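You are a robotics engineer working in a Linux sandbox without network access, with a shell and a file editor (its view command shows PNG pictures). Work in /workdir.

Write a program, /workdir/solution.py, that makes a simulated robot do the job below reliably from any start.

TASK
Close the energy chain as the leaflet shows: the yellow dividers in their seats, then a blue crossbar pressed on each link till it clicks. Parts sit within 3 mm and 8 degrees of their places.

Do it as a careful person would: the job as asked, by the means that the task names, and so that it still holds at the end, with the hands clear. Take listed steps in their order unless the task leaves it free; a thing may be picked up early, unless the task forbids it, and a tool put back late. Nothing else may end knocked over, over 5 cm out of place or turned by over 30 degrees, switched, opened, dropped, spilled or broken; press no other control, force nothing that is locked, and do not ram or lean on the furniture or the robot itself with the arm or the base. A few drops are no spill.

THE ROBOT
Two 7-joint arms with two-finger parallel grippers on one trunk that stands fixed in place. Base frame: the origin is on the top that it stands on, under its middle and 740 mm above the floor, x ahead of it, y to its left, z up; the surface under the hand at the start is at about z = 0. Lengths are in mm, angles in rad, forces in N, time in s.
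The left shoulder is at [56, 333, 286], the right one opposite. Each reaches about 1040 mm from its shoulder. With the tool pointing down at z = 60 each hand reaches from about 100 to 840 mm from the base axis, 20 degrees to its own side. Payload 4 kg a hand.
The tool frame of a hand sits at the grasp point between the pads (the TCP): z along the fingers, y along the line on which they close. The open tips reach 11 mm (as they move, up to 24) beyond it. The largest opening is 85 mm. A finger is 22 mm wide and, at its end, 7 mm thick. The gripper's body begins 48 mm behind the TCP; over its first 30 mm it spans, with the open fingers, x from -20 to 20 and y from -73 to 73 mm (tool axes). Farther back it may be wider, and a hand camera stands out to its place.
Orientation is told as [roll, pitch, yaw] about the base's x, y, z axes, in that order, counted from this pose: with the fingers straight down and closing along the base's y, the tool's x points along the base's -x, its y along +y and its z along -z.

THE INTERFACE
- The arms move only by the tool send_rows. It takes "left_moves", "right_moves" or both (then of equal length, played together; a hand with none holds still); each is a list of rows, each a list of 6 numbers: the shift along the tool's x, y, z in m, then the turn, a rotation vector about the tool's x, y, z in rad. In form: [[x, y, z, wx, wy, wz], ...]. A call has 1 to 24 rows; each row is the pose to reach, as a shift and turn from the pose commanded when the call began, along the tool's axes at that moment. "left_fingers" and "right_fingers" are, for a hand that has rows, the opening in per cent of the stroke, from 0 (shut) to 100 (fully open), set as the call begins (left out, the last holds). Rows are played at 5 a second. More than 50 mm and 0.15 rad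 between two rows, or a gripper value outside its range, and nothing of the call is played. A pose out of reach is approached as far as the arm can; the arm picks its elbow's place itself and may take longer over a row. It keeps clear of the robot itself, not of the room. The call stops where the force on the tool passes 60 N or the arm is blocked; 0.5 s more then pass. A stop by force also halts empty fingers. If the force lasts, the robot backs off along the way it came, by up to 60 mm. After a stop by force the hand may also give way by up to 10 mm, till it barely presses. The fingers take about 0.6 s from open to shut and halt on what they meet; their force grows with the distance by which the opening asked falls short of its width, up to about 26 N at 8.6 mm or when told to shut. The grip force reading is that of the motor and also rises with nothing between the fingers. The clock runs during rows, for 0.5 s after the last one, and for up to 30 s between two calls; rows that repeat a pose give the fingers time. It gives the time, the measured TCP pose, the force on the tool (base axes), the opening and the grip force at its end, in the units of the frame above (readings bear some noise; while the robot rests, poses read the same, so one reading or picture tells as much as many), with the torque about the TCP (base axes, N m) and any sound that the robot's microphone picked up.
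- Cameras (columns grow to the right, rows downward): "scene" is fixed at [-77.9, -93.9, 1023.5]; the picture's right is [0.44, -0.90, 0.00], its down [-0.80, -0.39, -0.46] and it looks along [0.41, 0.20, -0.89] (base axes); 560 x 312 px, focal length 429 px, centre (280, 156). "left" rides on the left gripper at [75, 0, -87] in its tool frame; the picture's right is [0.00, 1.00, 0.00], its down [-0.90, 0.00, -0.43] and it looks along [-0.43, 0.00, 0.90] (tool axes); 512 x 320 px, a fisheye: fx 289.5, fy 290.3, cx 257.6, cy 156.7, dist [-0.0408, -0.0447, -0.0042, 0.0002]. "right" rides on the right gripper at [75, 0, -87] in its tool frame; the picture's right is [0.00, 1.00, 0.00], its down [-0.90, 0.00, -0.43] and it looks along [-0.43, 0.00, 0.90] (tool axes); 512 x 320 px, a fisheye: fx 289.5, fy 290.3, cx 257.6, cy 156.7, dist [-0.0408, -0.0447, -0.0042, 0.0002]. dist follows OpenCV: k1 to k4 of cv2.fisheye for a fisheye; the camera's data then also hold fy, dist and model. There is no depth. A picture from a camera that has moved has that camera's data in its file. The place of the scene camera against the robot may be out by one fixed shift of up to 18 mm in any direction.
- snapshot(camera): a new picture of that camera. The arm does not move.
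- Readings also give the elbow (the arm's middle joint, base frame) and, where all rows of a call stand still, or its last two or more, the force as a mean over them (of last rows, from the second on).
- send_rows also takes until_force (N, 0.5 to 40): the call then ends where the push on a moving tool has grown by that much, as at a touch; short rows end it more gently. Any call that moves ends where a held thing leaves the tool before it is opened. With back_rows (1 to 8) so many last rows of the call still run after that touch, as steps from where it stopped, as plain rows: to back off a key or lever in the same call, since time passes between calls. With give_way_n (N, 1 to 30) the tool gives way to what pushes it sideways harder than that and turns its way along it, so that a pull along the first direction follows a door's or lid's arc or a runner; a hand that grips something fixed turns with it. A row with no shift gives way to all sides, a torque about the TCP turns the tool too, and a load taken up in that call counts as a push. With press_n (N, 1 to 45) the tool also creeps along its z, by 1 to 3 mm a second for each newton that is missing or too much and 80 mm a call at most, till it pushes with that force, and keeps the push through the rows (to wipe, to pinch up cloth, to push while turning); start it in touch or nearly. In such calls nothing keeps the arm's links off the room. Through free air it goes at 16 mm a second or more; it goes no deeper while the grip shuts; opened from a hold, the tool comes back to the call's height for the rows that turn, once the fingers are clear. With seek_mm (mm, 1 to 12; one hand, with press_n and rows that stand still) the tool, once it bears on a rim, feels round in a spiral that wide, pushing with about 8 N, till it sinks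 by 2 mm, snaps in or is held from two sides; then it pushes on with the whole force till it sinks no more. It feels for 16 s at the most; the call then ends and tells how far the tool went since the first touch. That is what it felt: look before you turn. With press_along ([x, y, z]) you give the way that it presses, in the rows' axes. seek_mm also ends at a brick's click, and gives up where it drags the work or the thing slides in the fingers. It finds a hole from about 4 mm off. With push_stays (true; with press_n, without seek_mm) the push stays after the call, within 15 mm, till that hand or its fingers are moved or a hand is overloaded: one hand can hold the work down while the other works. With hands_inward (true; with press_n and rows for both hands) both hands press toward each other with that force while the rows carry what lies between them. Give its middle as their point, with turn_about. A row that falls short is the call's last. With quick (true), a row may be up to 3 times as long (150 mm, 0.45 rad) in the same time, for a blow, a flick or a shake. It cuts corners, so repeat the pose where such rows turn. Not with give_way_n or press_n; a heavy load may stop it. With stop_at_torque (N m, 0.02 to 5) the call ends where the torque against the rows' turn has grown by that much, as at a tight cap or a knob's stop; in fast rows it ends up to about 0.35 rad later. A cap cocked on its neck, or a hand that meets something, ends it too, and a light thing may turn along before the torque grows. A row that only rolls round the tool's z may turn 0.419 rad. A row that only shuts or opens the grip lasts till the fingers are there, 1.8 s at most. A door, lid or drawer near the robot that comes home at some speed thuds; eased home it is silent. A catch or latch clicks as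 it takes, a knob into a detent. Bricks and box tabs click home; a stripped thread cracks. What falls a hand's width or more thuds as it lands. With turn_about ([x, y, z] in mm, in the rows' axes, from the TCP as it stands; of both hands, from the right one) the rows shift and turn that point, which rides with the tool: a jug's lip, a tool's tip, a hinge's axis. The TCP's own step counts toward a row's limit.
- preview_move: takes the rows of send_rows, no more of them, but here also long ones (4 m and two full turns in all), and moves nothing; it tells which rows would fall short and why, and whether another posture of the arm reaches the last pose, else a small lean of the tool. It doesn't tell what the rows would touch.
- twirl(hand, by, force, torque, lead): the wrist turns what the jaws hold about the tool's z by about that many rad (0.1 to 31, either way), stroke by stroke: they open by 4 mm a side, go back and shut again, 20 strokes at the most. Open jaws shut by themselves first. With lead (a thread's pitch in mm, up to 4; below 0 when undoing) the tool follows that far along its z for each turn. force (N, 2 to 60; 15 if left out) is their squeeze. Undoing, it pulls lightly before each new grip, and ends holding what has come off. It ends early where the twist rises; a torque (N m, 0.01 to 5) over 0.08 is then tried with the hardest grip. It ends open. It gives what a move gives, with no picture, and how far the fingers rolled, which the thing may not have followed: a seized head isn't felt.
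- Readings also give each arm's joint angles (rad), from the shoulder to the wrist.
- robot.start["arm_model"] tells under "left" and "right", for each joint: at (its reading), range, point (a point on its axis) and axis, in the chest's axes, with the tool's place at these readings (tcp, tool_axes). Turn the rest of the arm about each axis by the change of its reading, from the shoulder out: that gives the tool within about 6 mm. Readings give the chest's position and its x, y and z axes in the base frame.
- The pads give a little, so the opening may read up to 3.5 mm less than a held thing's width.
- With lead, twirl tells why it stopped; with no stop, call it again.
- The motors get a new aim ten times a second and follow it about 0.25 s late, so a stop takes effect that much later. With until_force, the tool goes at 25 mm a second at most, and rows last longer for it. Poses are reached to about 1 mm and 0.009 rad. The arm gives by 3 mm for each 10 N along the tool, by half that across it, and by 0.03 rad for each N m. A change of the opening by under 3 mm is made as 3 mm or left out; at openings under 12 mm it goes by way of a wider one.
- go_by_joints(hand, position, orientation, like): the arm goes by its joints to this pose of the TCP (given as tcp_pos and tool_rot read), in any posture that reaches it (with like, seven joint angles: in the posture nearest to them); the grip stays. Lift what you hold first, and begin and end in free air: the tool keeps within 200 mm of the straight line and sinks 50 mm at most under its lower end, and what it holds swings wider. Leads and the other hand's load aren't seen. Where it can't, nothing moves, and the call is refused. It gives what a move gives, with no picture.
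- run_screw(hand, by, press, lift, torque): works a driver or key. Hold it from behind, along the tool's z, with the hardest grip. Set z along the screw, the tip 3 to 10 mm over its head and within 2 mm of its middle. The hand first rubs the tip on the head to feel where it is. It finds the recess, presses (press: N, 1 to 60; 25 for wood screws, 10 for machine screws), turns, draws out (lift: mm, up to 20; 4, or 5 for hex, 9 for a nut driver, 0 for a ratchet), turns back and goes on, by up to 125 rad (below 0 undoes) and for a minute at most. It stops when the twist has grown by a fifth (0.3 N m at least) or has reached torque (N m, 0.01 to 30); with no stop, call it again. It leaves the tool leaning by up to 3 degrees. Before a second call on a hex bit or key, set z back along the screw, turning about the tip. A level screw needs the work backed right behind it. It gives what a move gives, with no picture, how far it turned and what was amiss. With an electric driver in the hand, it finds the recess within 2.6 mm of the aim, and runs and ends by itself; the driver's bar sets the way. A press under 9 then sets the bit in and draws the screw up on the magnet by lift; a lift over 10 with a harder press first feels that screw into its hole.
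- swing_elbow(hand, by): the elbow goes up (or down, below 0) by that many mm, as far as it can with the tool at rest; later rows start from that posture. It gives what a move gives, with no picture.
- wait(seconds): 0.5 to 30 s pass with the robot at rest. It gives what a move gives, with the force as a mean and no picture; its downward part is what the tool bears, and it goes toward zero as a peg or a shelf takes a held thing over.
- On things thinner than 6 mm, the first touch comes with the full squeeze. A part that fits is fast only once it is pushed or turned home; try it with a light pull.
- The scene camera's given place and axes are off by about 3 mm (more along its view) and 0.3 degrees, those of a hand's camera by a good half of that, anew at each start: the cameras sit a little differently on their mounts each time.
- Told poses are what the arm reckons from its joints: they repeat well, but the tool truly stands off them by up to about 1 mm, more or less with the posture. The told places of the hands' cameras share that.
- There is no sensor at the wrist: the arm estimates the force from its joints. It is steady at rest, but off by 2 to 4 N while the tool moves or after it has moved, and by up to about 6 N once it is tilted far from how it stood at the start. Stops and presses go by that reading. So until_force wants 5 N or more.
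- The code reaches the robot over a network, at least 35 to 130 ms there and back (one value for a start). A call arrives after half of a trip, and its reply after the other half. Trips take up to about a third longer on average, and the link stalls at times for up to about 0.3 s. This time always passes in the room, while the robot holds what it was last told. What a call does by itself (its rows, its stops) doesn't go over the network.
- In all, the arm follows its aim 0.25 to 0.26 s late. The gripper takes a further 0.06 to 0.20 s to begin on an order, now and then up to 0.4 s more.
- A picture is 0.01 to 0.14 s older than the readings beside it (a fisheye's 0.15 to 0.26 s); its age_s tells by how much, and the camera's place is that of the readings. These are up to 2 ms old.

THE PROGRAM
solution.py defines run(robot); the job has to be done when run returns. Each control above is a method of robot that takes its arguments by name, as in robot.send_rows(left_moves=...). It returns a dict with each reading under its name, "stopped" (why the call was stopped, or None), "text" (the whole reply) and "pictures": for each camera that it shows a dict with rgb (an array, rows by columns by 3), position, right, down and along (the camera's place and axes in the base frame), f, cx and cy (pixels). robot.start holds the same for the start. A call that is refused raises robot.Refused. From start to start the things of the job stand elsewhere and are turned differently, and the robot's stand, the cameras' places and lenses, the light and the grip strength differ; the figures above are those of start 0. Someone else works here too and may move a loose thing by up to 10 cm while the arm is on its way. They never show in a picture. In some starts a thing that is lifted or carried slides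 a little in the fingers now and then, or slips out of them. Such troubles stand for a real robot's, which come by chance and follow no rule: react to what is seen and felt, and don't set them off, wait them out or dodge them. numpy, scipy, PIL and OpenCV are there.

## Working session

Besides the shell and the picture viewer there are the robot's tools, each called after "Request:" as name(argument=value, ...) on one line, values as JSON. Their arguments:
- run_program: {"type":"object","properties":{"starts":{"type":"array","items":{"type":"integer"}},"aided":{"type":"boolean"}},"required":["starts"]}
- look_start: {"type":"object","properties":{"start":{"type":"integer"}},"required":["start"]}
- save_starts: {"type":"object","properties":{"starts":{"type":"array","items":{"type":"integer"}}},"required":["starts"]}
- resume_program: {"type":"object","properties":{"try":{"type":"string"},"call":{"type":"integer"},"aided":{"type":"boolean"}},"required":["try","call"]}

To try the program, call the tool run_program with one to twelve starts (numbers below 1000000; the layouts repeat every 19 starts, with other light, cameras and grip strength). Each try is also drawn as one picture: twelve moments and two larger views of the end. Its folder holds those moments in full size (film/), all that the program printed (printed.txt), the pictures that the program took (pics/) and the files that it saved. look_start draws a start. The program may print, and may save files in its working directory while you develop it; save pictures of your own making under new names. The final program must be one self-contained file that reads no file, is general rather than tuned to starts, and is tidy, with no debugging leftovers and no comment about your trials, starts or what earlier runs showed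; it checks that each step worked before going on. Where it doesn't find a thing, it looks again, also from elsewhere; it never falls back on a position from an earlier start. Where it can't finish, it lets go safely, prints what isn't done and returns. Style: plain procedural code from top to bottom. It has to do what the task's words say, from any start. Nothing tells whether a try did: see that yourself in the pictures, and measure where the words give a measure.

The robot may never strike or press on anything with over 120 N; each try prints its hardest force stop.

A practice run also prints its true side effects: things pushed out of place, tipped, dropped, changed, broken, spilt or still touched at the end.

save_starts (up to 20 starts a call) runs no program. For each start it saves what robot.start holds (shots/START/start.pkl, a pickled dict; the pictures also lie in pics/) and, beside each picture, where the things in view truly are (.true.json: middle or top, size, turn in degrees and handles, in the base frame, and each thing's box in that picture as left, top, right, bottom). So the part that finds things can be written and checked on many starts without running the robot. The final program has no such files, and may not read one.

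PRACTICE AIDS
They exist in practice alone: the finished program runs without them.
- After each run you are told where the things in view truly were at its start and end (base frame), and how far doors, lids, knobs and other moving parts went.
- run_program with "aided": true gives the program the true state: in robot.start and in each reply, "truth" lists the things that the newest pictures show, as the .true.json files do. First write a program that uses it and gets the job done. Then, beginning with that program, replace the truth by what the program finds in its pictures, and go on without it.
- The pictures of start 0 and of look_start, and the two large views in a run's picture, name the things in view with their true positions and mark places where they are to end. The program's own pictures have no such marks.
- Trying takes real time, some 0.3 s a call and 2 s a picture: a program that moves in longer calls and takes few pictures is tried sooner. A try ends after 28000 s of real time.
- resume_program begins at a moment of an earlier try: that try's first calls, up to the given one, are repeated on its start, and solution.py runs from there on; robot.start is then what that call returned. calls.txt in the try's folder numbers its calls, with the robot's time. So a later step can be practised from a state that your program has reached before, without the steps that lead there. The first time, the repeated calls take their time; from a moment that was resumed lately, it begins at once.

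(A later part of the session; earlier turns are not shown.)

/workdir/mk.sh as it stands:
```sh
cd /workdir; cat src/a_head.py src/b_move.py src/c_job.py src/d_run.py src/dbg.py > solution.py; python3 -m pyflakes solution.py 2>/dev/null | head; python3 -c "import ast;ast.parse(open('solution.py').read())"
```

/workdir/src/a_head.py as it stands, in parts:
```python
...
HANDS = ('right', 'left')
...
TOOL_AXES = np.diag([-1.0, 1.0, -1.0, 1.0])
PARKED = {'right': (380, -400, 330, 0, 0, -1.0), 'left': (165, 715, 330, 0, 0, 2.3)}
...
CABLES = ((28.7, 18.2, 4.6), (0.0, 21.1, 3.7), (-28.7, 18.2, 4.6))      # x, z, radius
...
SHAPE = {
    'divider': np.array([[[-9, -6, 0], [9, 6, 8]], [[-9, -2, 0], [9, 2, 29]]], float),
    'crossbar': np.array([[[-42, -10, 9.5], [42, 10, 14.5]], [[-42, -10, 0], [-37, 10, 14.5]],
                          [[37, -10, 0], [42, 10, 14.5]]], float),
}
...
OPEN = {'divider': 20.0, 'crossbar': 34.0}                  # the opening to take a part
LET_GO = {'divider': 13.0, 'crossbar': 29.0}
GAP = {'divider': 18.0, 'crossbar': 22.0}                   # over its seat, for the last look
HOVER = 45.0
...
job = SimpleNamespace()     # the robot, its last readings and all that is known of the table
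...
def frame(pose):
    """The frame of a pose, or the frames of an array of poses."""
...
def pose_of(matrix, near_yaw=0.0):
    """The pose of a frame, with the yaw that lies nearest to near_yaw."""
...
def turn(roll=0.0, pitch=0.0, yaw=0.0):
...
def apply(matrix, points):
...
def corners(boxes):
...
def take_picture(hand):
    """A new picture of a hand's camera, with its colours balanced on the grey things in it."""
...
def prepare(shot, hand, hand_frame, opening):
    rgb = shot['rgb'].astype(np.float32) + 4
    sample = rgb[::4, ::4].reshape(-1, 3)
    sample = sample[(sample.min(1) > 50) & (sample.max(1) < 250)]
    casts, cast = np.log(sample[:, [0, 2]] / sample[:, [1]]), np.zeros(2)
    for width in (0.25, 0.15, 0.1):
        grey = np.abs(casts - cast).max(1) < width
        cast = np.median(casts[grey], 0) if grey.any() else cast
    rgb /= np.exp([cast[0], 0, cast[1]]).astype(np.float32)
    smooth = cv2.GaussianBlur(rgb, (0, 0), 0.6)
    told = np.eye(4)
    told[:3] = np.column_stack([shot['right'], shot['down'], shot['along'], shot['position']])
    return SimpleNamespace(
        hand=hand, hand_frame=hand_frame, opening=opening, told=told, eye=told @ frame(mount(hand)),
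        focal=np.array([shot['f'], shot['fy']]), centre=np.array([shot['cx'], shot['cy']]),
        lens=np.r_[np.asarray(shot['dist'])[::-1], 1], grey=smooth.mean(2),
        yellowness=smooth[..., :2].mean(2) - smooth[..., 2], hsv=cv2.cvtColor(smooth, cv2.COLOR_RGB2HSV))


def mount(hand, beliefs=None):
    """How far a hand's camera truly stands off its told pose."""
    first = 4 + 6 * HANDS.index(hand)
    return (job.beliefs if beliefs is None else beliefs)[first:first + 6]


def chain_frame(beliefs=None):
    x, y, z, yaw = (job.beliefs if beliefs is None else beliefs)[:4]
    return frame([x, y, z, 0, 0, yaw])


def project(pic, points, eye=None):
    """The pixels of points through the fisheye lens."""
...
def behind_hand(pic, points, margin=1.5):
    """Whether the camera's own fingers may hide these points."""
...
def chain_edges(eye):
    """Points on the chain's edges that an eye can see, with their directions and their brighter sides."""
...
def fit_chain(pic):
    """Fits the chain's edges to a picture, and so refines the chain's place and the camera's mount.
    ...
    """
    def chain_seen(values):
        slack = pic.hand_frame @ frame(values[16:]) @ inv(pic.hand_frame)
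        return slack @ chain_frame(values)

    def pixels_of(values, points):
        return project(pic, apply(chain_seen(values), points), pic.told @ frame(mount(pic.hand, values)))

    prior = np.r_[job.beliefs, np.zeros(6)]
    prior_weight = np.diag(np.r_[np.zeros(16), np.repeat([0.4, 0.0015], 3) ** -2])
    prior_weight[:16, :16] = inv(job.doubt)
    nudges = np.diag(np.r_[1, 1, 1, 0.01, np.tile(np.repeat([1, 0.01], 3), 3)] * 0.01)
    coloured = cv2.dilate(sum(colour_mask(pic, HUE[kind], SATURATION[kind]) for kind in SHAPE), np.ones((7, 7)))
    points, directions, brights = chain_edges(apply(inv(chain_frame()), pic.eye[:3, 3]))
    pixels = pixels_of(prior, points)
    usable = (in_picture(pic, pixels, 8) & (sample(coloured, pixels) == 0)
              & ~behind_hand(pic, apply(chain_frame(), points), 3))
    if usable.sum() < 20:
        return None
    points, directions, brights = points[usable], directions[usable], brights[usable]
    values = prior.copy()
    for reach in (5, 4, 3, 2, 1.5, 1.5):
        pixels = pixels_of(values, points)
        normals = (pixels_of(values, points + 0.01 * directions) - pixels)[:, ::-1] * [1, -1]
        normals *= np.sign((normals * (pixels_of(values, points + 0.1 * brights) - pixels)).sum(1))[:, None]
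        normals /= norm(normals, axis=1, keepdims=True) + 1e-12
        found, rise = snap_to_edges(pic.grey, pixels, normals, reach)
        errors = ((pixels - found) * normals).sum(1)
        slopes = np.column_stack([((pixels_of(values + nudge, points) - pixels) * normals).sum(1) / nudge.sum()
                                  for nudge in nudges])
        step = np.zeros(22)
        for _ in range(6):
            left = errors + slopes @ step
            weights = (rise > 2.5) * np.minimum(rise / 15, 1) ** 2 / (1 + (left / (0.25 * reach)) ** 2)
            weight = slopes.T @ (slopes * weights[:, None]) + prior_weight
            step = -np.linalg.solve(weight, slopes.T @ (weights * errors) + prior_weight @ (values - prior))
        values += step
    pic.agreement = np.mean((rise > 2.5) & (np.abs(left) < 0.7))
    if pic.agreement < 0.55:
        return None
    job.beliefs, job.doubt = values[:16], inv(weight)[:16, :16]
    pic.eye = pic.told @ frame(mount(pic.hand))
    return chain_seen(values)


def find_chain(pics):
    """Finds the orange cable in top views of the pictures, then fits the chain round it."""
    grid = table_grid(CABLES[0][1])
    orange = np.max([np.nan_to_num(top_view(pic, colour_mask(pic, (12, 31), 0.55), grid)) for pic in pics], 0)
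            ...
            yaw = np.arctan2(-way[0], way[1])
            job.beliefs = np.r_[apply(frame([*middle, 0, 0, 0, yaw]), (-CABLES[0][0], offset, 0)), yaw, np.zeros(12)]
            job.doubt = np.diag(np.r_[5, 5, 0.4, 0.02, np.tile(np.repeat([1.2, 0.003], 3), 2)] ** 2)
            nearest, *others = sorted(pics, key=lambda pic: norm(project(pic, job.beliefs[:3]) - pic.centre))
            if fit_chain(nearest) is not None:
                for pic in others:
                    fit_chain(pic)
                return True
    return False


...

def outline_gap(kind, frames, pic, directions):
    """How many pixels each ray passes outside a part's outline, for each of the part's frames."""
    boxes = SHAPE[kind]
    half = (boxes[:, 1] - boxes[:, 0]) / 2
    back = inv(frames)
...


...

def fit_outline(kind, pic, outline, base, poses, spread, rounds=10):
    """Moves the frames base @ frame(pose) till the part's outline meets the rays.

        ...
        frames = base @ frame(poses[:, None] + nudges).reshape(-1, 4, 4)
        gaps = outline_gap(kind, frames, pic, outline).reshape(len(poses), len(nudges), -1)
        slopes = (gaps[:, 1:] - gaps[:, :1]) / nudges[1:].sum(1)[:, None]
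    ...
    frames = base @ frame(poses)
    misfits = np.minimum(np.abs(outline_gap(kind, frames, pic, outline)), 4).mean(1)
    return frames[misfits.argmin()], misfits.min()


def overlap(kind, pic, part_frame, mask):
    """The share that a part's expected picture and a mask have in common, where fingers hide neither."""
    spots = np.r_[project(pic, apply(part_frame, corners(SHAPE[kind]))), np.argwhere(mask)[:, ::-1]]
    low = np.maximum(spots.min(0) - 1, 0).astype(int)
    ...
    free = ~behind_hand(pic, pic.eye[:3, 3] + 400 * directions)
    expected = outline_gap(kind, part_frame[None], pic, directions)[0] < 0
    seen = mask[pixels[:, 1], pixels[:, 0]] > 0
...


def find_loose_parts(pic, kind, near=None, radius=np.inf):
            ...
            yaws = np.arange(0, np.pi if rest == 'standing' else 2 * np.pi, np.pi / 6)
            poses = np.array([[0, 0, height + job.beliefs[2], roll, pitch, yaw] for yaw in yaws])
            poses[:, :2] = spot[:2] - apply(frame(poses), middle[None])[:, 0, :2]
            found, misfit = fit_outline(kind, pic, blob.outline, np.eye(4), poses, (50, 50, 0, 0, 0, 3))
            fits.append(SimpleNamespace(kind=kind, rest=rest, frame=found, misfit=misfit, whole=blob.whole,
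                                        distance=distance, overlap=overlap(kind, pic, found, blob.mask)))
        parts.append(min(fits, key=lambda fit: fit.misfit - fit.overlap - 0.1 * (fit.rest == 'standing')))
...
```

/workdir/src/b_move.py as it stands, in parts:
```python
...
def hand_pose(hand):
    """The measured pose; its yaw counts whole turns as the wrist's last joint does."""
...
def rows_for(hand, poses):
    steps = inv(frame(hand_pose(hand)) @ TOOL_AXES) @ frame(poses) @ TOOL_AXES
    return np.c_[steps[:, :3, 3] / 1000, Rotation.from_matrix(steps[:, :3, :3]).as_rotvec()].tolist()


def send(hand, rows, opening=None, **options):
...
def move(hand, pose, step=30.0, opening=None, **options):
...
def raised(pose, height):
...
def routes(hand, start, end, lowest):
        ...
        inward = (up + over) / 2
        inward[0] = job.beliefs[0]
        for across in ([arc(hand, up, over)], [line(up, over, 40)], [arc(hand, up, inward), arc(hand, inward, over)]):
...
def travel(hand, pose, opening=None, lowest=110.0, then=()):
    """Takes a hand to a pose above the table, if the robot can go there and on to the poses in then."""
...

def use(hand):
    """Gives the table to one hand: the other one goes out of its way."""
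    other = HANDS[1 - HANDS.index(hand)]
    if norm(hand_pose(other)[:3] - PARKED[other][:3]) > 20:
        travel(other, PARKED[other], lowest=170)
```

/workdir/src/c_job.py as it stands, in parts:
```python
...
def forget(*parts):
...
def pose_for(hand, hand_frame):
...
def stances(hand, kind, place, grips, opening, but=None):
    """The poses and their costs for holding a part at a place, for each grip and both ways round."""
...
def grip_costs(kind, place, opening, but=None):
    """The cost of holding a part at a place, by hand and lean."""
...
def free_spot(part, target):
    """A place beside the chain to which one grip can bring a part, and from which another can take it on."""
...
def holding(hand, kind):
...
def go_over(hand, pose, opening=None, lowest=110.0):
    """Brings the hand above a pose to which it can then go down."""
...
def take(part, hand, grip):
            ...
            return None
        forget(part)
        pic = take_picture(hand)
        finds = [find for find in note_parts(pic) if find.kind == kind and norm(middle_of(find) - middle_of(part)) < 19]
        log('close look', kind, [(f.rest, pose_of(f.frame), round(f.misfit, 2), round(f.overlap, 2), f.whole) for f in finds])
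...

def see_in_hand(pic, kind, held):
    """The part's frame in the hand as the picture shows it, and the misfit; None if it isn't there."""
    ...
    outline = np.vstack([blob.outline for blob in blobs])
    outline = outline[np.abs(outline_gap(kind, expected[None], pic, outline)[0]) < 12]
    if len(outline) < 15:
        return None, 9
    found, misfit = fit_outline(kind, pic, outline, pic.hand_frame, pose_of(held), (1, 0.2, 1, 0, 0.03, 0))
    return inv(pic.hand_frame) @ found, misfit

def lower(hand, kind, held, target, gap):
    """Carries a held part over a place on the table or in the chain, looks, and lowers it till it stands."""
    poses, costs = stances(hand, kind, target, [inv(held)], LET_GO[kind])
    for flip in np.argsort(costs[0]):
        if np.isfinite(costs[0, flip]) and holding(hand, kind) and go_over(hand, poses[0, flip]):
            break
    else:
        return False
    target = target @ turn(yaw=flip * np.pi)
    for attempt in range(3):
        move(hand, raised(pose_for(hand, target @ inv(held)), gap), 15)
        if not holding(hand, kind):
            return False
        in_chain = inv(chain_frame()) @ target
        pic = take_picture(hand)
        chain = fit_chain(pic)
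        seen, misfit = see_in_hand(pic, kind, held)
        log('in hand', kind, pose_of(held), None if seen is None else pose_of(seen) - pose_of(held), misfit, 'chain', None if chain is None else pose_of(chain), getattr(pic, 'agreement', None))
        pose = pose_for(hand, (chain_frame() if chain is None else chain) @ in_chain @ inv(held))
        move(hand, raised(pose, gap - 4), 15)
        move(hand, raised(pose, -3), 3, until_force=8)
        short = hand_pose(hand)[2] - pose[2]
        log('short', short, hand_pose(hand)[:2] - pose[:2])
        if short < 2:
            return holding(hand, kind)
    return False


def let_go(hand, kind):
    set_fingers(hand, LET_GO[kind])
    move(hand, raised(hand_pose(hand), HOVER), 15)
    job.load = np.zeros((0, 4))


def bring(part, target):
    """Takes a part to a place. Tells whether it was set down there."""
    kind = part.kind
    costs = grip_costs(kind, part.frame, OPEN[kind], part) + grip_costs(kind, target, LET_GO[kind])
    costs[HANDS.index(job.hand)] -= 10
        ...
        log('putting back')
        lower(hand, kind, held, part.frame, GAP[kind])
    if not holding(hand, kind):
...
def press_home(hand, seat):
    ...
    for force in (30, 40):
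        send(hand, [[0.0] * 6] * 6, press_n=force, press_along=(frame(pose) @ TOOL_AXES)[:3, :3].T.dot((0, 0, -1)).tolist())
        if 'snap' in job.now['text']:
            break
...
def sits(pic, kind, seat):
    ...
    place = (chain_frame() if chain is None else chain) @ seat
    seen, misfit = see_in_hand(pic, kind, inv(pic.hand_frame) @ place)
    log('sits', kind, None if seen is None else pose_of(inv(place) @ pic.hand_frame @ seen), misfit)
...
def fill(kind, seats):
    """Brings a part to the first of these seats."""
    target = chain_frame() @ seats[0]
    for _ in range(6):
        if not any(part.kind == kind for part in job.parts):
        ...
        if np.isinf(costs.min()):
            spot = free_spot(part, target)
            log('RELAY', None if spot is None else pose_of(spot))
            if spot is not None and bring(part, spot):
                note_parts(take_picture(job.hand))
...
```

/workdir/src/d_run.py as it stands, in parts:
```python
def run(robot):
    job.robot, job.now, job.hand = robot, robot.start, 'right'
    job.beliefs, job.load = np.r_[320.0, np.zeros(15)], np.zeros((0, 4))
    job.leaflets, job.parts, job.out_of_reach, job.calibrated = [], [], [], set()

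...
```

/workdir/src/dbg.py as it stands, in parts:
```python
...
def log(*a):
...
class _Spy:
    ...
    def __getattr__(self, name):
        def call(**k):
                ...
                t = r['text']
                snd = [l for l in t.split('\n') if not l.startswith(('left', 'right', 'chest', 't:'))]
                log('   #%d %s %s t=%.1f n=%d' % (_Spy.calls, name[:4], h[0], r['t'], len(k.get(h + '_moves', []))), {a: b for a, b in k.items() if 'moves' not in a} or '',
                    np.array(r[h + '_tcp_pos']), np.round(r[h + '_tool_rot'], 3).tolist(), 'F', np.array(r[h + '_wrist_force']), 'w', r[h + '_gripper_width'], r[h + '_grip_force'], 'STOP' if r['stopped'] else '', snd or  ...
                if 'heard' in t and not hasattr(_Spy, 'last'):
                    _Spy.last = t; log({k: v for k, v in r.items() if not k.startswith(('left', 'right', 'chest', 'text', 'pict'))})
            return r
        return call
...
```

```bash
cd /workdir; grep -v "^   #\|shot" runs/009_start0/log.txt | cut -c1-200 | sed -n 14,200p; grep "heard\|STOP" runs/009_start0/log.txt | cut -c1-420 | head -20; echo; head -c 2500 runs/009_start4/log.txt
```

```text
crossbar upturned [188.84  99.98   2.64] 0.22 0.49 1.7 1.2
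crossbar standing [446.87 205.98   0.22] 0.16 0.85 -0.11 0.0
crossbar standing [118.61 213.45  -2.75] 0.23 0.82 0.16 0.0
bring divider [196.49 304.77  -0.15   0.     0.     2.71] right 0 1.65
close look divider [('standing', array([196.69, 303.3 ,  -0.09,   0.  ,   0.  ,   2.75]), np.float64(0.27), np.float64(0.85), np.True_)]
in hand divider [  0.83   0.   -42.09   0.    -0.     0.  ] [-1.22 -0.61 -0.7   0.   -0.04  0.  ] 0.14 chain [309.06 105.39  -0.23  -0.    -0.     0.  ] 0.92
short 8.91 [0.06 0.27]
in hand divider [  0.83   0.   -42.09   0.    -0.     0.  ] [-0.92 -0.39 -0.54  0.   -0.05  0.  ] 0.17 chain [309.14 105.35  -0.11   0.    -0.    -0.  ] 0.86
short 8.66 [-0.41  0.61]
in hand divider [  0.83   0.   -42.09   0.    -0.     0.  ] [-0.95 -0.48 -0.82  0.   -0.03  0.  ] 0.13 chain [309.03 105.29   0.01   0.     0.     0.  ] 0.88
short 8.62 [0.05 0.97]
putting back
in hand divider [  0.83   0.   -42.09   0.    -0.     0.  ] [-0.09 -0.55 -0.43  0.   -0.    0.  ] 0.12 chain None None
short 0.07 [-0.17  0.84]
bring divider [197.48 305.98  -0.1    0.     0.     2.69] right 0 4.42
close look divider [('standing', array([197.38, 306.37,  -0.1 ,   0.  ,   0.  ,   2.7 ]), np.float64(0.34), np.float64(0.83), np.True_)]
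in hand divider [ -0.34  -0.   -41.1    0.     0.     0.  ] [-0.71 -0.21 -0.85  0.   -0.05  0.  ] 0.17 chain [309.   105.31   0.02   0.     0.     0.  ] 0.86
short 5.74 [ 0.39 -1.66]
in hand divider [ -0.34  -0.   -41.1    0.     0.     0.  ] [-0.8  -0.04 -0.79 -0.   -0.02  0.  ] 0.14 chain [309.13 105.18   0.12  -0.    -0.    -0.  ] 0.73
short 5.96 [ 1.04 -1.14]
in hand divider [ -0.34  -0.   -41.1    0.     0.     0.  ] [-0.98 -0.48 -0.37  0.   -0.03  0.  ] 0.18 chain [309.18 105.12   0.02  -0.    -0.    -0.  ] 0.92
short 5.67 [ 0.61 -1.18]
putting back
in hand divider [ -0.34  -0.   -41.1    0.     0.     0.  ] [ 0.41 -0.51  0.08 -0.    0.    0.  ] 0.13 chain None None
short -0.3 [-0.55  0.96]
bring divider [197.31 306.82  -0.05   0.     0.    -0.45] right 0 4.29
close look divider [('standing', array([197.23, 307.19,  -0.05,   0.  ,   0.  ,  -0.48]), np.float64(0.32), np.float64(0.83), np.True_)]
in hand divider [ -0.19  -0.   -40.95   0.     0.     0.  ] [-0.4  -0.22 -0.6  -0.   -0.02  0.  ] 0.1 chain [308.95 105.38  -0.07   0.     0.    -0.  ] 0.91
short 4.91 [ 0.56 -1.05]
in hand divider [ -0.19  -0.   -40.95   0.     0.     0.  ] [-0.51 -0.35 -0.12  0.   -0.04  0.  ] 0.19 chain [309.1  105.22   0.08  -0.     0.    -0.  ] 0.88
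short 0.69 [ 0.11 -0.9 ]
sits divider [-2.16 -0.49  1.56 -0.    0.14 -0.  ] 0.51
bring divider [223.26 376.55  -0.1    0.     0.     1.19] right 0.15 4.37
close look divider [('standing', array([222.86, 375.82,  -0.05,   0.  ,   0.  ,   1.13]), np.float64(0.28), np.float64(0.82), np.True_)]
in hand divider [  2.71   0.   -42.11   0.    -0.15   0.  ] [-0.16 -0.52 -0.06  0.   -0.02  0.  ] 0.22 chain [308.86 105.18   0.1    0.     0.    -0.  ] 1.0
short 0.54 [0.63 0.3 ]
sits divider [-1.5   0.44  0.94  0.    0.09  0.  ] 0.34
bring divider [458.64 351.83  -0.15   0.     0.    -0.35] left 0 8.3
close look divider [('standing', array([458.11, 351.87,  -0.11,   0.  ,   0.  ,  -0.38]), np.float64(0.21), np.float64(0.84), np.True_)]
in hand divider [  0.17   0.   -41.4    0.     0.     0.  ] [ 0.38 -0.05 -0.04 -0.    0.    0.  ] 0.08 chain [310.   105.51   0.23  -0.    -0.     0.  ] 0.9
short 0.32 [ 0.53 -0.77]
sits divider [ 2.53 -0.38  1.07 -0.   -0.15  0.  ] 0.47
bring divider [ 293.56 -154.23   -0.15    0.      0.      1.35] left 0 -1.28
close look divider [('standing', array([ 292.98, -154.51,   -0.07,    0.  ,    0.  ,    1.35]), np.float64(0.29), np.float64(0.78), np.True_)]
in hand divider [  0.17   0.   -41.67   0.    -0.01   0.  ] [ 0.51  0.36  0.24 -0.    0.    0.  ] 0.11 chain [310.09 105.5    0.49  -0.    -0.     0.  ] 0.96
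short 0.15 [-0.34  0.26]
sits divider [ 3.47  0.27  0.25  0.   -0.14 -0.  ] 0.53
bring divider [ 512.93 -141.04   -0.07    0.      0.      0.73] left 0 0.25
close look divider [('standing', array([ 512.41, -142.05,   -0.05,    0.  ,    0.  ,    0.81]), np.float64(0.27), np.float64(0.84), np.True_)]
in hand divider [  0.55   0.   -41.65   0.     0.     0.  ] None 9 chain [309.54 105.37  -0.01  -0.     0.     0.  ] 0.9
short 0.84 [0.51 0.26]
sits divider [ 3.6  -0.3   0.22 -0.   -0.14  0.  ] 0.39
bring divider [ 565.4  -153.08   -0.15    0.      0.      1.27] left 0 12.37
close look divider [('standing', array([ 563.69, -154.59,   -0.06,    0.  ,    0.  ,    1.26]), np.float64(0.34), np.float64(0.78), np.True_)]
in hand divider [ -0.24  -0.   -41.86   0.    -0.01   0.  ] [ 1.18  0.54  0.01 -0.    0.    0.  ] 0.16 chain [309.57 105.64  -0.08   0.     0.     0.  ] 0.97
short 0.73 [ 0.   -0.37]
sits divider [ 3.43  0.38 -0.25  0.   -0.11 -0.  ] 0.46
bring crossbar [420.65  32.91  -0.15   0.     0.     1.94] left 0 -8.29
close look crossbar [('standing', array([419.38,  32.82,  -0.06,   0.  ,   0.  ,   1.94]), np.float64(0.16), np.float64(0.93), np.True_)]
in hand crossbar [ -0.76   0.   -31.36   0.    -0.     0.  ] [-0.69 -0.01 -1.04  0.   -0.    0.  ] 0.19 chain [310.71 105.15  -0.22   0.    -0.     0.  ] 0.77
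short 0.86 [-1.06 -0.15]
sits crossbar [-0.84  0.06  3.04  0.   -0.09 -0.  ] 0.53
{'stopped': None, 't': 273.5, 'heard': 'snap'}
clicked True
bring crossbar [445.3  204.82  -0.11   0.     0.     0.22] left 0 -6.34
close look crossbar [('standing', array([445.82, 204.44,  -0.14,   0.  ,   0.  ,   0.21]), np.float64(0.19), np.float64(0.93), np.True_)]
in hand crossbar [  0.09  -0.   -31.13   0.     0.     0.  ] [ 0.78 -0.28 -1.05  0.   -0.    0.  ] 0.15 chain [310.58 105.15  -0.13  -0.    -0.     0.  ] 0.81
short 0.71 [ 0.45 -0.07]
sits crossbar [-1.1   0.03  2.58 -0.   -0.08  0.  ] 0.44
clicked True
bring crossbar [149.91  59.27  -0.15   0.     0.    -0.  ] left 0 -4.61
close look crossbar [('standing', array([149.41,  58.23,  -0.18,   0.  ,   0.  ,  -0.  ]), np.float64(0.22), np.float64(0.93), np.True_)]
in hand crossbar [ -0.01  -0.   -31.18   0.    -0.     0.  ] [ 0.79 -0.18 -0.73  0.   -0.01  0.  ] 0.39 chain [310.54 105.2   -0.19  -0.     0.    -0.  ] 0.79
short 0.81 [ 0.26 -0.6 ]
sits crossbar [-1.86 -0.35  2.05  0.   -0.09 -0.  ] 0.5
clicked True
bring crossbar [166.84 117.69  -0.18   0.     0.     2.61] left 0.15 13.93
close look crossbar [('standing', array([167.86, 117.77,  -0.2 ,   0.  ,   0.  ,   2.61]), np.float64(0.23), np.float64(0.93), np.True_)]
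   preview left left hand would fall short: row 20, 21, 22, 23, 24 (row 20: joint 6, 7 at its end (1 is at the shoulder); short by 3.0 mm and 1.379 rad; another posture of the arm reaches the last pos
   preview left left hand would fall short: row 20, 21, 22, 23, 24 (row 20: joint 6, 7 at its end (1 is at the shoulder); short by 1.0 mm and 1.484 rad; another posture of the arm reaches the last pos
   preview left left hand would fall short: row 20, 21, 22, 23, 24 (row 20: joint 6, 7 at its end (1 is at the shoulder); short by 2.0 mm and 1.292 rad; another posture of the arm reaches the last pos
in hand crossbar [  0.82  -0.   -32.63   0.    -0.15   0.  ] [ 0.15  0.89 -0.1   0.   -0.    0.  ] 0.3 chain [310.51 105.83  -0.17   0.    -0.     0.  ] 0.84
short 0.49 [-0.08 -0.49]
sits crossbar [ 0.63  0.39  2.56 -0.   -0.01  0.  ] 0.21
clicked True
bring crossbar [ 420.66 -102.99   -0.05    0.      0.      1.28] left 0 -6.25
close look crossbar [('standing', array([ 421.36, -102.9 ,   -0.21,    0.  ,    0.  ,    1.27]), np.float64(0.12), np.float64(0.93), np.True_)]
in hand crossbar [ -0.01  -0.   -30.61   0.    -0.     0.  ] [-0.94 -0.65 -0.75  0.   -0.    0.  ] 0.18 chain [310.01 105.61  -0.18   0.     0.     0.  ] 0.74
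short 0.38 [-1.04 -1.  ]
sits crossbar [-1.1   0.08  3.3   0.   -0.09 -0.  ] 0.48
clicked True
bring crossbar [117.67 212.28  -0.05   0.     0.     0.39] right 0 18.2
close look crossbar [('standing', array([117.6 , 213.29,  -0.21,   0.  ,   0.  ,   0.39]), np.float64(0.17), np.float64(0.94), np.True_)]
   preview right right hand would fall short: row 20, 21, 22, 23, 24 (row 20: joint 6, 7 at its end (1 is at the shoulder); short by 5.0 mm and 1.379 rad; another posture of the arm reaches the last p
   preview right right hand would fall short: row 20, 21, 22, 23, 24 (row 20: joint 6, 7 at its end (1 is at the shoulder); short by 4.0 mm and 1.431 rad; another posture of the arm reaches the last p
   preview right right hand would fall short: row 21, 22, 23, 24 (row 21: joint 6, 7 at its end (1 is at the shoulder); short by 5.0 mm and 1.204 rad; another posture of the arm reaches the last pose)
in hand crossbar [ -0.18  -0.   -30.81   0.     0.01   0.  ] [ 0.17  1.12 -0.81 -0.   -0.    0.  ] 0.17 chain [309.13 106.    -0.23   0.     0.     0.  ] 0.62
short 0.88 [-0.33 -0.57]
sits crossbar [ 2.17  0.3   2.85 -0.   -0.02  0.  ] 0.21
clicked True
   #47 send r t=54.4 n=7 {'until_force': 8} [322.9 244.7  62.8] [0.0, 0.005, -1.573] F [0.  1.  1.3] w 4.1 21.9 STOP ["stopped in row 5 (right hand): the force on the tool changed by as much as was asked; the commanded pose now lies on the row's line, as far along as the tool got"]
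   #51 send r t=58.1 n=7 {'until_force': 8} [322.5 245.   62.7] [-0.002, 0.012, -1.572] F [-0.6  1.1  1.2] w 4.1 22.4 STOP ["stopped in row 5 (right hand): the force on the tool changed by as much as was asked; the commanded pose now lies on the row's line, as far along as the tool got"]
   #55 send r t=61.8 n=7 {'until_force': 8} [322.8 245.3  62.8] [0.0, -0.002, -1.564] F [-0.1  1.3  1.7] w 4.1 22.2 STOP ["stopped in row 5 (right hand): the force on the tool changed by as much as was asked; the commanded pose now lies on the row's line, as far along as the tool got"]
   #76 send r t=89.3 n=7 {'until_force': 8} [323.1 241.8  58.9] [0.004, -0.009, -1.574] F [-0.1 -0.2  2.3] w 4.1 22.4 STOP ["stopped in row 6 (right hand): the force on the tool changed by as much as was asked; the commanded pose now lies on the row's line, as far along as the tool got"]
   #80 send r t=93.3 n=7 {'until_force': 8} [323.9 242.2  59.2] [0.0, -0.005, -1.574] F [-0.8  0.   2.1] w 4.1 21.9 STOP ["stopped in row 6 (right hand): the force on the tool changed by as much as was asked; the commanded pose now lies on the row's line, as far along as the tool got"]
   #84 send r t=97.2 n=7 {'until_force': 8} [323.5 242.1  58.8] [-0.002, -0.009, -1.576] F [ 0.  -1.1  2.9] w 4.1 22.4 STOP ["stopped in row 6 (right hand): the force on the tool changed by as much as was asked; the commanded pose now lies on the row's line, as far along as the tool got"]
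   #105 send r t=125.3 n=7 {'until_force': 8} [323.2 242.6  57.8] [0.001, -0.009, -1.573] F [-1.  -0.4 -0.7] w 4.1 22.5 STOP ["stopped in row 6 (right hand): the force on the tool changed by as much as was asked; the commanded pose now lies on the row's line, as far along as the tool got"]
   #109 send r t=129.4 n=7 {'until_force': 8} [322.9 242.6  53.7] [0.002, -0.014, -1.572] F [-1.2  1.   2.8] w 4.1 21.7 STOP ["stopped in row 7 (right hand): the force on the tool changed by as much as was asked; the commanded pose now lies on the row's line, as far along as the tool got"]
   #170 send l t=210.1 n=7 {'until_force': 8} [296.9 133.3  54.4] [0.002, 0.002, 1.573] F [-0.9 -0.3  0. ] w 4.1 22.0 STOP ["stopped in row 7 (left hand): the force on the tool changed by as much as was asked; the commanded pose now lies on the row's line, as far along as the tool got"]
   #186 send l t=229.2 n=7 {'until_force': 8} [322.9  22.6  54.6] [-0.005, -0.002, 1.576] F [-0.5  1.7  0.2] w 4.1 22.7 STOP ["stopped in row 7 (left hand): the force on the tool changed by as much as was asked; the commanded pose now lies on the row's line, as far along as the tool got"]
   #202 send l t=248.5 n=7 {'until_force': 8} [296.8  23.3  54.6] [0.002, 0.012, 1.567] F [-0.9 -0.1  1.6] w 4.1 22.4 STOP ["stopped in row 7 (left hand): the force on the tool changed by as much as was asked; the commanded pose now lies on the row's line, as far along as the tool got"]
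   #218 send l t=267.4 n=8 {'until_force': 8} [308.7 242.5  67.5] [0.0, 0.005, 3.138] F [-1.6  2.   1.2] w 20.0 26.3 STOP ["stopped in row 8 (left hand): the force on the tool changed by as much as was asked; the commanded pose now lies on the row's line, as far along as the tool got"]
   #223 send l t=273.5 n=6 {'press_n': 30, 'press_along': [-0.004999979166692708, 0.0, 0.9999875000260416]} [309.7 242.5  74.1] [-0.002, 0.005, 3.137] F [-5.   2.6 29.2] w 0.0 16.2  ['heard: snap']
{'stopped': None, 't': 273.5, 'heard': 'snap'}
   #237 send l t=289.4 n=8 {'until_force': 8} [311.1 187.6  67.2] [0.005, 0.002, -3.138] F [-2.5 -0.8  0.7] w 20.0 26.2 STOP ["stopped in row 8 (left hand): the force on the tool changed by as much as was asked; the commanded pose now lies on the row's line, as far along as the tool got"]
   #242 send l t=295.4 n=6 {'press_n': 30, 'press_along': [-0.0019999986666669333, -0.004999969166737709, 0.9999855000517083]} [310.5 187.4  73.8] [0.005, 0.002, -3.138] F [-4.5  3.6 31.5] w 0.0 16.7  ['heard: snap']
   #256 send l t=311.7 n=8 {'until_force': 8} [310.8 132.1  67.3] [0.0, -0.002, -3.14] F [-1.7  1.5  1.1] w 20.0 25.9 STOP ["stopped in row 8 (left hand): the force on the tool changed by as much as was asked; the commanded pose now lies on the row's line, as far along as the tool got"]
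   #261 send l t=317.8 n=6 {'press_n': 30, 'press_along': [0.0019999986666669333, 0.0, 0.9999980000006667]} [310.1 132.8  73.9] [0.0, 0.0, -3.14] F [-5.6  3.8 31.3] w 0.0 15.9  ['heard: snap']
   #279 send l t=340.3 n=9 {'until_force': 8} [314.4  77.8  68.2] [0.0, 0.148, 0.004] F [-0.3 -0.2  1.8] w 20.0 25.4 STOP ["stopped in row 9 (left hand): the force on the tool changed by as much as was asked; the commanded pose now lies on the row's line, as far along as the tool got"]
   #284 send l t=346.3 n=6 {'press_n': 30, 'press_along': [-0.14548186320527234, -5.421010862427522e-20, 0.9893609187138545]} [303.2  77.8  75.1] [0.003, 0.14, 0.002] F [-4.2  5.1 30.9] w 0.0 15.8  ['heard: snap']

   #2 send r t=3.1 n=12  [ 380.  -400.6  330.7] [0.004, -0.002, -1.0] F [0.4 0.7 0. ] w 85.3 0.1  
   preview left left hand would fall short: row 17, 18, 19, 20, 21, 22, 23, 24 (row 17: joint 6, 7 at its end (1 is at the shoulder); short by 6.0 mm and 1.466 rad; another posture of the arm reaches the last pose)
   preview left left hand would fall short: row 17, 18, 19, 20, 21, 22, 23, 24 (row 17: joint 6, 7 at its end (1 is at the shoulder); short by 6.0 mm and 1.466 rad; another posture of the arm reaches the last pose)
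   preview left left hand would fall short: row 17, 18, 19, 20, 21, 22, 23, 24 (row 17: joint 6, 7 at its end (1 is at the shoulder); short by 6.0 mm and 1.466 rad; another posture of the arm reaches the last pose)
   preview left left hand would fall short: row 17, 18, 19, 20, 21, 22, 23 (row 17: joint 6, 7 at its end (1 is at the shoulder); short by 4.0 mm and 1.536 rad; another posture of the arm reaches the last pose)
   preview left left hand would fall short: row 17, 18, 19, 20, 21, 22, 23 (row 17: joint 6, 7 at its end (1 is at the shoulder); short by 4.0 mm and 1.536 rad; another posture of the arm reaches the last pose)
   preview left left hand would fall short: row 17, 18, 19, 20, 21, 22, 23 (row 17: joint 6, 7 at its end (1 is at the shoulder); short by 4.0 mm and 1.536 rad; another posture of the arm reaches the last pose)
   preview left left hand would fall short: row 17, 18, 19, 20, 21, 22, 23, 24 (row 17: joint 6, 7 at its end (1 is at the shoulder); short by 4.0 mm and 1.414 rad; another posture of the arm reaches the last pose)
   preview left left hand would fall short: row 17, 18, 19, 20, 21, 22, 23, 24 (row 17: joint 6, 7 at its end (1 is at the shoulder); short by 4.0 mm and 1.414 rad; another posture of the arm reaches the last pose)
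   preview left left hand would fall short: row 17, 18, 19, 20, 21, 22, 23, 24 (row 17: joint 6, 7 at its end (1 is at the shoulder); short by 4.0 mm and 1.414 rad; another posture of the arm reaches the last pose)
   preview left left hand would fall short: row 20, 21, 22, 23 (row 20: joint 6, 7 at its end (1 is at the shoulder); short by 2.0 mm and 0.75 rad; another posture of the arm reaches the last pose)
   preview left left hand would fall short: row 20, 21, 22, 23 (row 20: joint 6, 7 at its end (1 is at the shoulder); short by 2.0 mm and 0.75 rad; another posture of the arm reaches the last pose)
   preview left left hand would fall short: row 20, 21, 22, 23 (row 20: joint 6, 7
```

View /workdir/runs/009_start0/film.png

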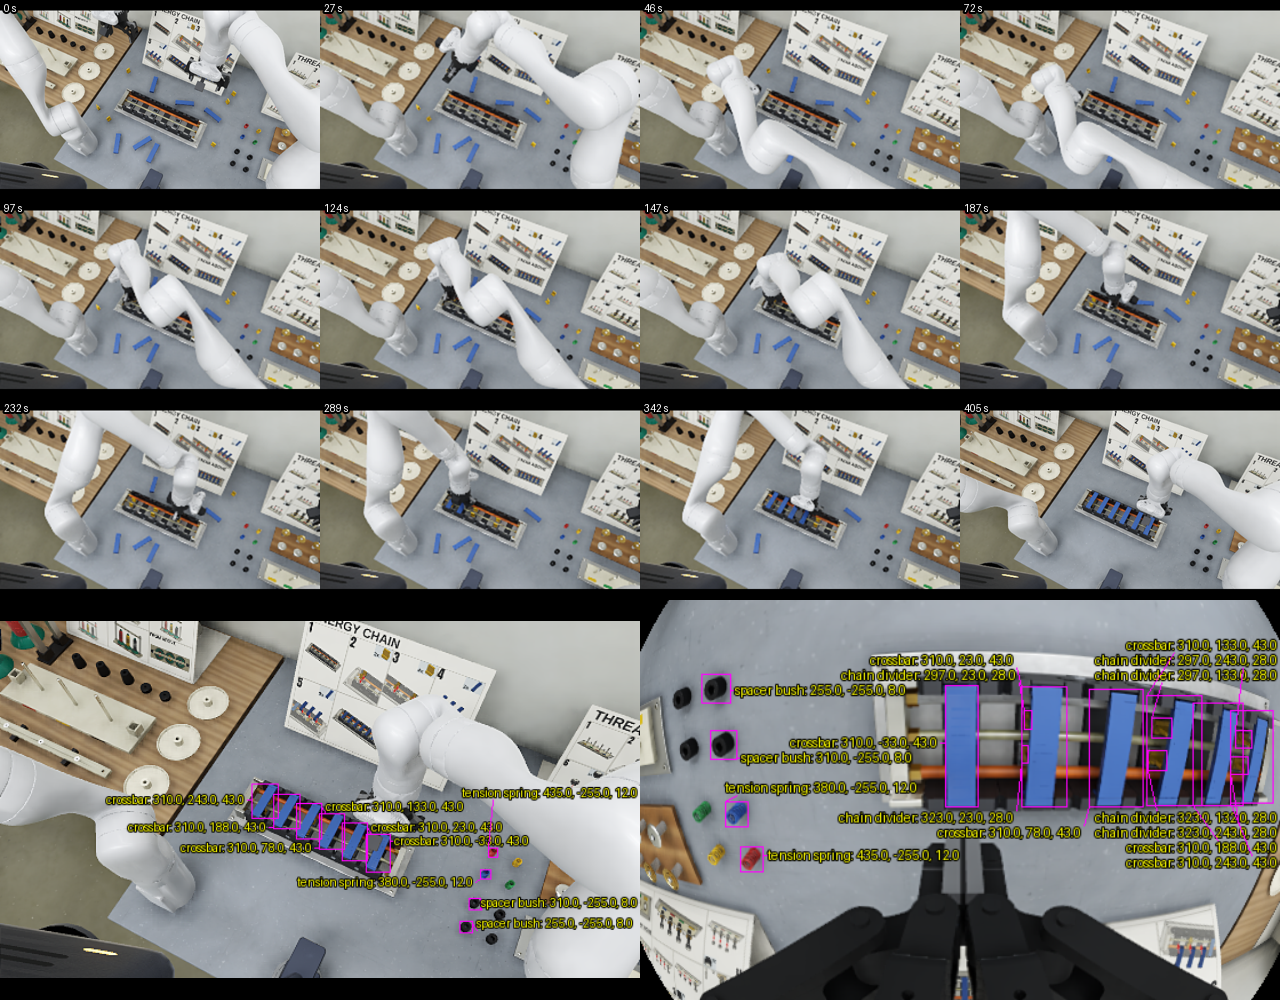

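```bash
cd /workdir && python3 - <<'EOF'
s=open('src/a_head.py').read()
def rep(a,b,n=1):
    global s
    assert s.count(a)>=1,(a)
    s=s.replace(a,b)
rep('''def mount(hand, beliefs=None):
    """How far a hand's camera truly stands off its told pose."""
    first = 4 + 6 * HANDS.index(hand)
    return (job.beliefs if beliefs is None else beliefs)[first:first + 6]


def chain_frame(beliefs=None):
    x, y, z, yaw = (job.beliefs if beliefs is None else beliefs)[:4]
    return frame([x, y, z, 0, 0, yaw])
''','''def chain_frame(hand=None):
    """Where the chain lies as an arm reckons it; by default the arm that is at work."""
    x, y, z, yaw = job.beliefs[hand or job.hand][:4]
    return frame([x, y, z, 0, 0, yaw])


def eye_of(pic):
    """The frame of a picture's camera: the told one, and how far its mount is known to stand off that."""
    return pic.told @ frame(job.beliefs[pic.hand][4:])
''')
rep("told=told, eye=told @ frame(mount(hand)),","told=told, eye=told @ frame(job.beliefs[hand][4:]),")
rep('''        slack = pic.hand_frame @ frame(values[16:]) @ inv(pic.hand_frame)
        return slack @ chain_frame(values)
''','''        slack = pic.hand_frame @ frame(values[10:]) @ inv(pic.hand_frame)
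        return slack @ frame([*values[:3], 0, 0, values[3]])
''')
rep("pic.told @ frame(mount(pic.hand, values)))","pic.told @ frame(values[4:10]))")
rep('''    prior = np.r_[job.beliefs, np.zeros(6)]
    prior_weight = np.diag(np.r_[np.zeros(16), np.repeat([0.4, 0.0015], 3) ** -2])
    prior_weight[:16, :16] = inv(job.doubt)
    nudges = np.diag(np.r_[1, 1, 1, 0.01, np.tile(np.repeat([1, 0.01], 3), 3)] * 0.01)
''','''    prior = np.r_[job.beliefs[pic.hand], np.zeros(6)]
    prior_weight = np.diag(np.r_[np.zeros(10), np.repeat([0.4, 0.0015], 3) ** -2])
    prior_weight[:10, :10] = inv(job.doubt[pic.hand])
    nudges = np.diag(np.r_[1, 1, 1, 0.01, np.tile(np.repeat([1, 0.01], 3), 2)] * 0.01)
''')
rep("chain_edges(apply(inv(chain_frame()), pic.eye[:3, 3]))","chain_edges(apply(inv(chain_seen(prior)), pic.eye[:3, 3]))")
rep("~behind_hand(pic, apply(chain_frame(), points), 3))","~behind_hand(pic, apply(chain_seen(prior), points), 3))")
rep("step = np.zeros(22)","step = np.zeros(16)")
rep('''    job.beliefs, job.doubt = values[:16], inv(weight)[:16, :16]
    pic.eye = pic.told @ frame(mount(pic.hand))
''','''    job.beliefs[pic.hand], job.doubt[pic.hand] = values[:10], inv(weight)[:10, :10]
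    pic.eye = eye_of(pic)
''')
rep('''            job.beliefs = np.r_[apply(frame([*middle, 0, 0, 0, yaw]), (-CABLES[0][0], offset, 0)), yaw, np.zeros(12)]
            job.doubt = np.diag(np.r_[5, 5, 0.4, 0.02, np.tile(np.repeat([1.2, 0.003], 3), 2)] ** 2)
            nearest, *others = sorted(pics, key=lambda pic: norm(project(pic, job.beliefs[:3]) - pic.centre))
            if fit_chain(nearest) is not None:
                for pic in others:
                    fit_chain(pic)
                return True
    return False
''','''            centre = apply(frame([*middle, 0, 0, 0, yaw]), (-CABLES[0][0], offset, 0))
            believe(np.r_[centre, yaw])
            nearest = min(pics, key=lambda pic: norm(project(pic, centre) - pic.centre))
            if fit_chain(nearest) is not None:
                believe(job.beliefs[nearest.hand][:4])
                for pic in pics:
                    fit_chain(pic)
                return True
    return False
''')
rep('''def find_chain(pics):''','''def believe(chain):
    """Starts both arms' beliefs anew: the chain's x, y, z and yaw, then the pose of the camera on its mount."""
    job.beliefs = {hand: np.r_[chain, np.zeros(6)] for hand in HANDS}
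    job.doubt = {hand: np.diag(np.r_[5, 5, 0.4, 0.02, np.repeat([1.2, 0.003], 3)] ** 2) for hand in HANDS}


def find_chain(pics):''')
# outline functions take boxes
rep('''def outline_gap(kind, frames, pic, directions):
    """How many pixels each ray passes outside a part's outline, for each of the part's frames."""
    boxes = SHAPE[kind]
''','''def outline_gap(boxes, frames, pic, directions):
    """How many pixels each ray passes outside a part's outline, for each of the part's frames."""
''')
rep("def fit_outline(kind, pic,","def fit_outline(boxes, pic,")
rep("gaps = outline_gap(kind, frames, pic, outline).reshape","gaps = outline_gap(boxes, frames, pic, outline).reshape")
rep("np.abs(outline_gap(kind, frames, pic, outline))","np.abs(outline_gap(boxes, frames, pic, outline))")
rep("def overlap(kind, pic,","def overlap(boxes, pic,")
rep("apply(part_frame, corners(SHAPE[kind]))), np.argwhere","apply(part_frame, corners(boxes))), np.argwhere")
rep("expected = outline_gap(kind, part_frame","expected = outline_gap(boxes, part_frame")
rep("fit_outline(kind, pic, blob.outline","fit_outline(SHAPE[kind], pic, blob.outline")
rep("overlap=overlap(kind, pic, found","overlap=overlap(SHAPE[kind], pic, found")
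rep("height + job.beliefs[2], roll","height + job.beliefs[pic.hand][2], roll")
rep("HUE = {",'''SEATED = {                  # what shows of them in their seats
    'divider': np.array([[[-9, -6, 6], [9, 6, 8]], [[-9, -2, 6], [9, 2, 29]]], float),
    'crossbar': np.array([[[-42, -10, 12], [42, 10, 14.5]], [[-36, -10, 9.5], [36, 10, 14.5]]], float),
}
HUE = {''')
open('src/a_head.py','w').write(s)

s=open('src/b_move.py').read()
rep('''    return np.c_[steps[:, :3, 3] / 1000, Rotation.from_matrix(steps[:, :3, :3]).as_rotvec()].tolist()
''','''    turns = Rotation.from_matrix(steps[:, :3, :3]).as_rotvec()
    for last, this in zip(turns, turns[1:]):
        if norm(this - last) > np.pi:
            this *= 1 - 2 * np.pi / norm(this)
    return np.c_[steps[:, :3, 3] / 1000, turns].tolist()
''')
rep("inward[0] = job.beliefs[0]","inward[0] = chain_frame()[0, 3]")
rep('''        travel(other, PARKED[other], lowest=170)
''','''        travel(other, PARKED[other], lowest=170)
    job.hand = hand
''')
open('src/b_move.py','w').write(s)

s=open('src/c_job.py').read()
rep("outline_gap(kind, expected[None]","outline_gap(boxes, expected[None]")
rep("def see_in_hand(pic, kind, held):","def see_in_hand(pic, kind, held, boxes, spread=(1, 0.3, 1, 0, 0.02, 0)):")
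rep("fit_outline(kind, pic, outline, pic.hand_frame, pose_of(held), (1, 0.2, 1, 0, 0.03, 0))","fit_outline(boxes, pic, outline, pic.hand_frame, pose_of(held), spread)")
rep("see_in_hand(pic, kind, inv(pic.hand_frame) @ place)","see_in_hand(pic, kind, inv(pic.hand_frame) @ place, SEATED[kind], (3, 3, 0, 0, 0, 0))")
old=s[s.index("def lower("):s.index("def let_go")]
new='''def lower(hand, kind, held, target, gap):
    """Carries a held part over a place (told in the chain's frame), looks, and lowers it till it stands."""
    poses, costs = stances(hand, kind, chain_frame() @ target, [inv(held)], LET_GO[kind])
    for flip in np.argsort(costs[0]):
        if np.isfinite(costs[0, flip]) and holding(hand, kind) and go_over(hand, poses[0, flip]):
            break
    else:
        return False
    target = target @ turn(yaw=flip * np.pi)
    for attempt in range(3):
        move(hand, raised(pose_for(hand, chain_frame() @ target @ inv(held)), gap), 15)
        if not holding(hand, kind):
            return False
        pic = take_picture(hand)
        chain = fit_chain(pic)
        seen, misfit = see_in_hand(pic, kind, held, SHAPE[kind])
        log('in hand', kind, pose_of(held), None if seen is None else pose_of(seen) - pose_of(held), misfit, 'chain', None if chain is None else apply(chain @ target, (0, 0, 0)), getattr(pic, 'agreement', None))
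        if seen is not None and misfit < 0.6:
            held = seen
        pose = pose_for(hand, (chain_frame() if chain is None else chain) @ target @ inv(held))
        move(hand, raised(pose, gap - 4), 15)
        move(hand, raised(pose, -3), 3, until_force=8)
        log('short', hand_pose(hand)[2] - pose[2], hand_pose(hand)[:2] - pose[:2])
        if hand_pose(hand)[2] - pose[2] > 2 and holding(hand, kind):
            push(hand, 14, seek_mm=3 + attempt)
            log('SEEK short', hand_pose(hand)[2] - pose[2], hand_pose(hand)[:2] - pose[:2])
        if hand_pose(hand)[2] - pose[2] < 2.5:
            return holding(hand, kind)
    return False


def push(hand, force, **options):
    """Presses straight down with that force."""
    down = (frame(hand_pose(hand)) @ TOOL_AXES)[2, :3] * -1
    send(hand, [[0.0] * 6] * 6, press_n=force, press_along=down.tolist(), **options)


'''
s=s.replace(old,new)
rep('''        send(hand, [[0.0] * 6] * 6, press_n=force, press_along=(frame(pose) @ TOOL_AXES)[:3, :3].T.dot((0, 0, -1)).tolist())
''','''        push(hand, force)
''')
rep('''grip_costs(kind, part.frame, OPEN[kind], part) + grip_costs(kind, target, LET_GO[kind])''','''grip_costs(kind, part.frame, OPEN[kind], part) + grip_costs(kind, chain_frame() @ target, LET_GO[kind])''')
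rep("    use(hand)\n    job.hand = hand\n","    use(hand)\n")
rep("lower(hand, kind, held, part.frame, GAP[kind])","lower(hand, kind, held, inv(chain_frame()) @ part.frame, GAP[kind])")
rep("    target = chain_frame() @ seats[0]\n","    target = seats[0]\n")
rep("spot = free_spot(part, target)","spot = free_spot(part, chain_frame() @ target)")
rep("bring(part, spot)","bring(part, inv(chain_frame()) @ spot)")
rep("""    forget(part)
    move(hand, raised(pose, HOVER))
    return frame""","""    forget(part)
    move(hand, raised(pose, HOVER))
    return frame""")
open('src/c_job.py','w').write(s)
s=open('src/d_run.py').read()
rep("    job.beliefs, job.load = np.r_[320.0, np.zeros(15)], np.zeros((0, 4))\n","    job.load = np.zeros((0, 4))\n    believe((320, 0, 0, 0))\n")
rep("pic.eye = pic.told @ frame(mount(pic.hand))","pic.eye = eye_of(pic)")
open('src/d_run.py','w').write(s)
s=open('src/dbg.py').read()
rep("""                if 'heard' in t and not hasattr(_Spy, 'last'):
                    _Spy.last = t; log({k: v for k, v in r.items() if not k.startswith(('left', 'right', 'chest', 'text', 'pict'))})
""","")
rep("snd = [l for l in","snd = [l.split('; the commanded')[0].replace('the force on the tool changed by as much as was asked','touch') for l in")
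rep("{a: b for a, b in k.items() if 'moves' not in a}","{a[-7:]: b if not isinstance(b, float) else round(b) for a, b in k.items() if 'moves' not in a and 'along' not in a}")
open('src/dbg.py','w').write(s)
EOF
sh mk.sh
```

```text
(no output)
```

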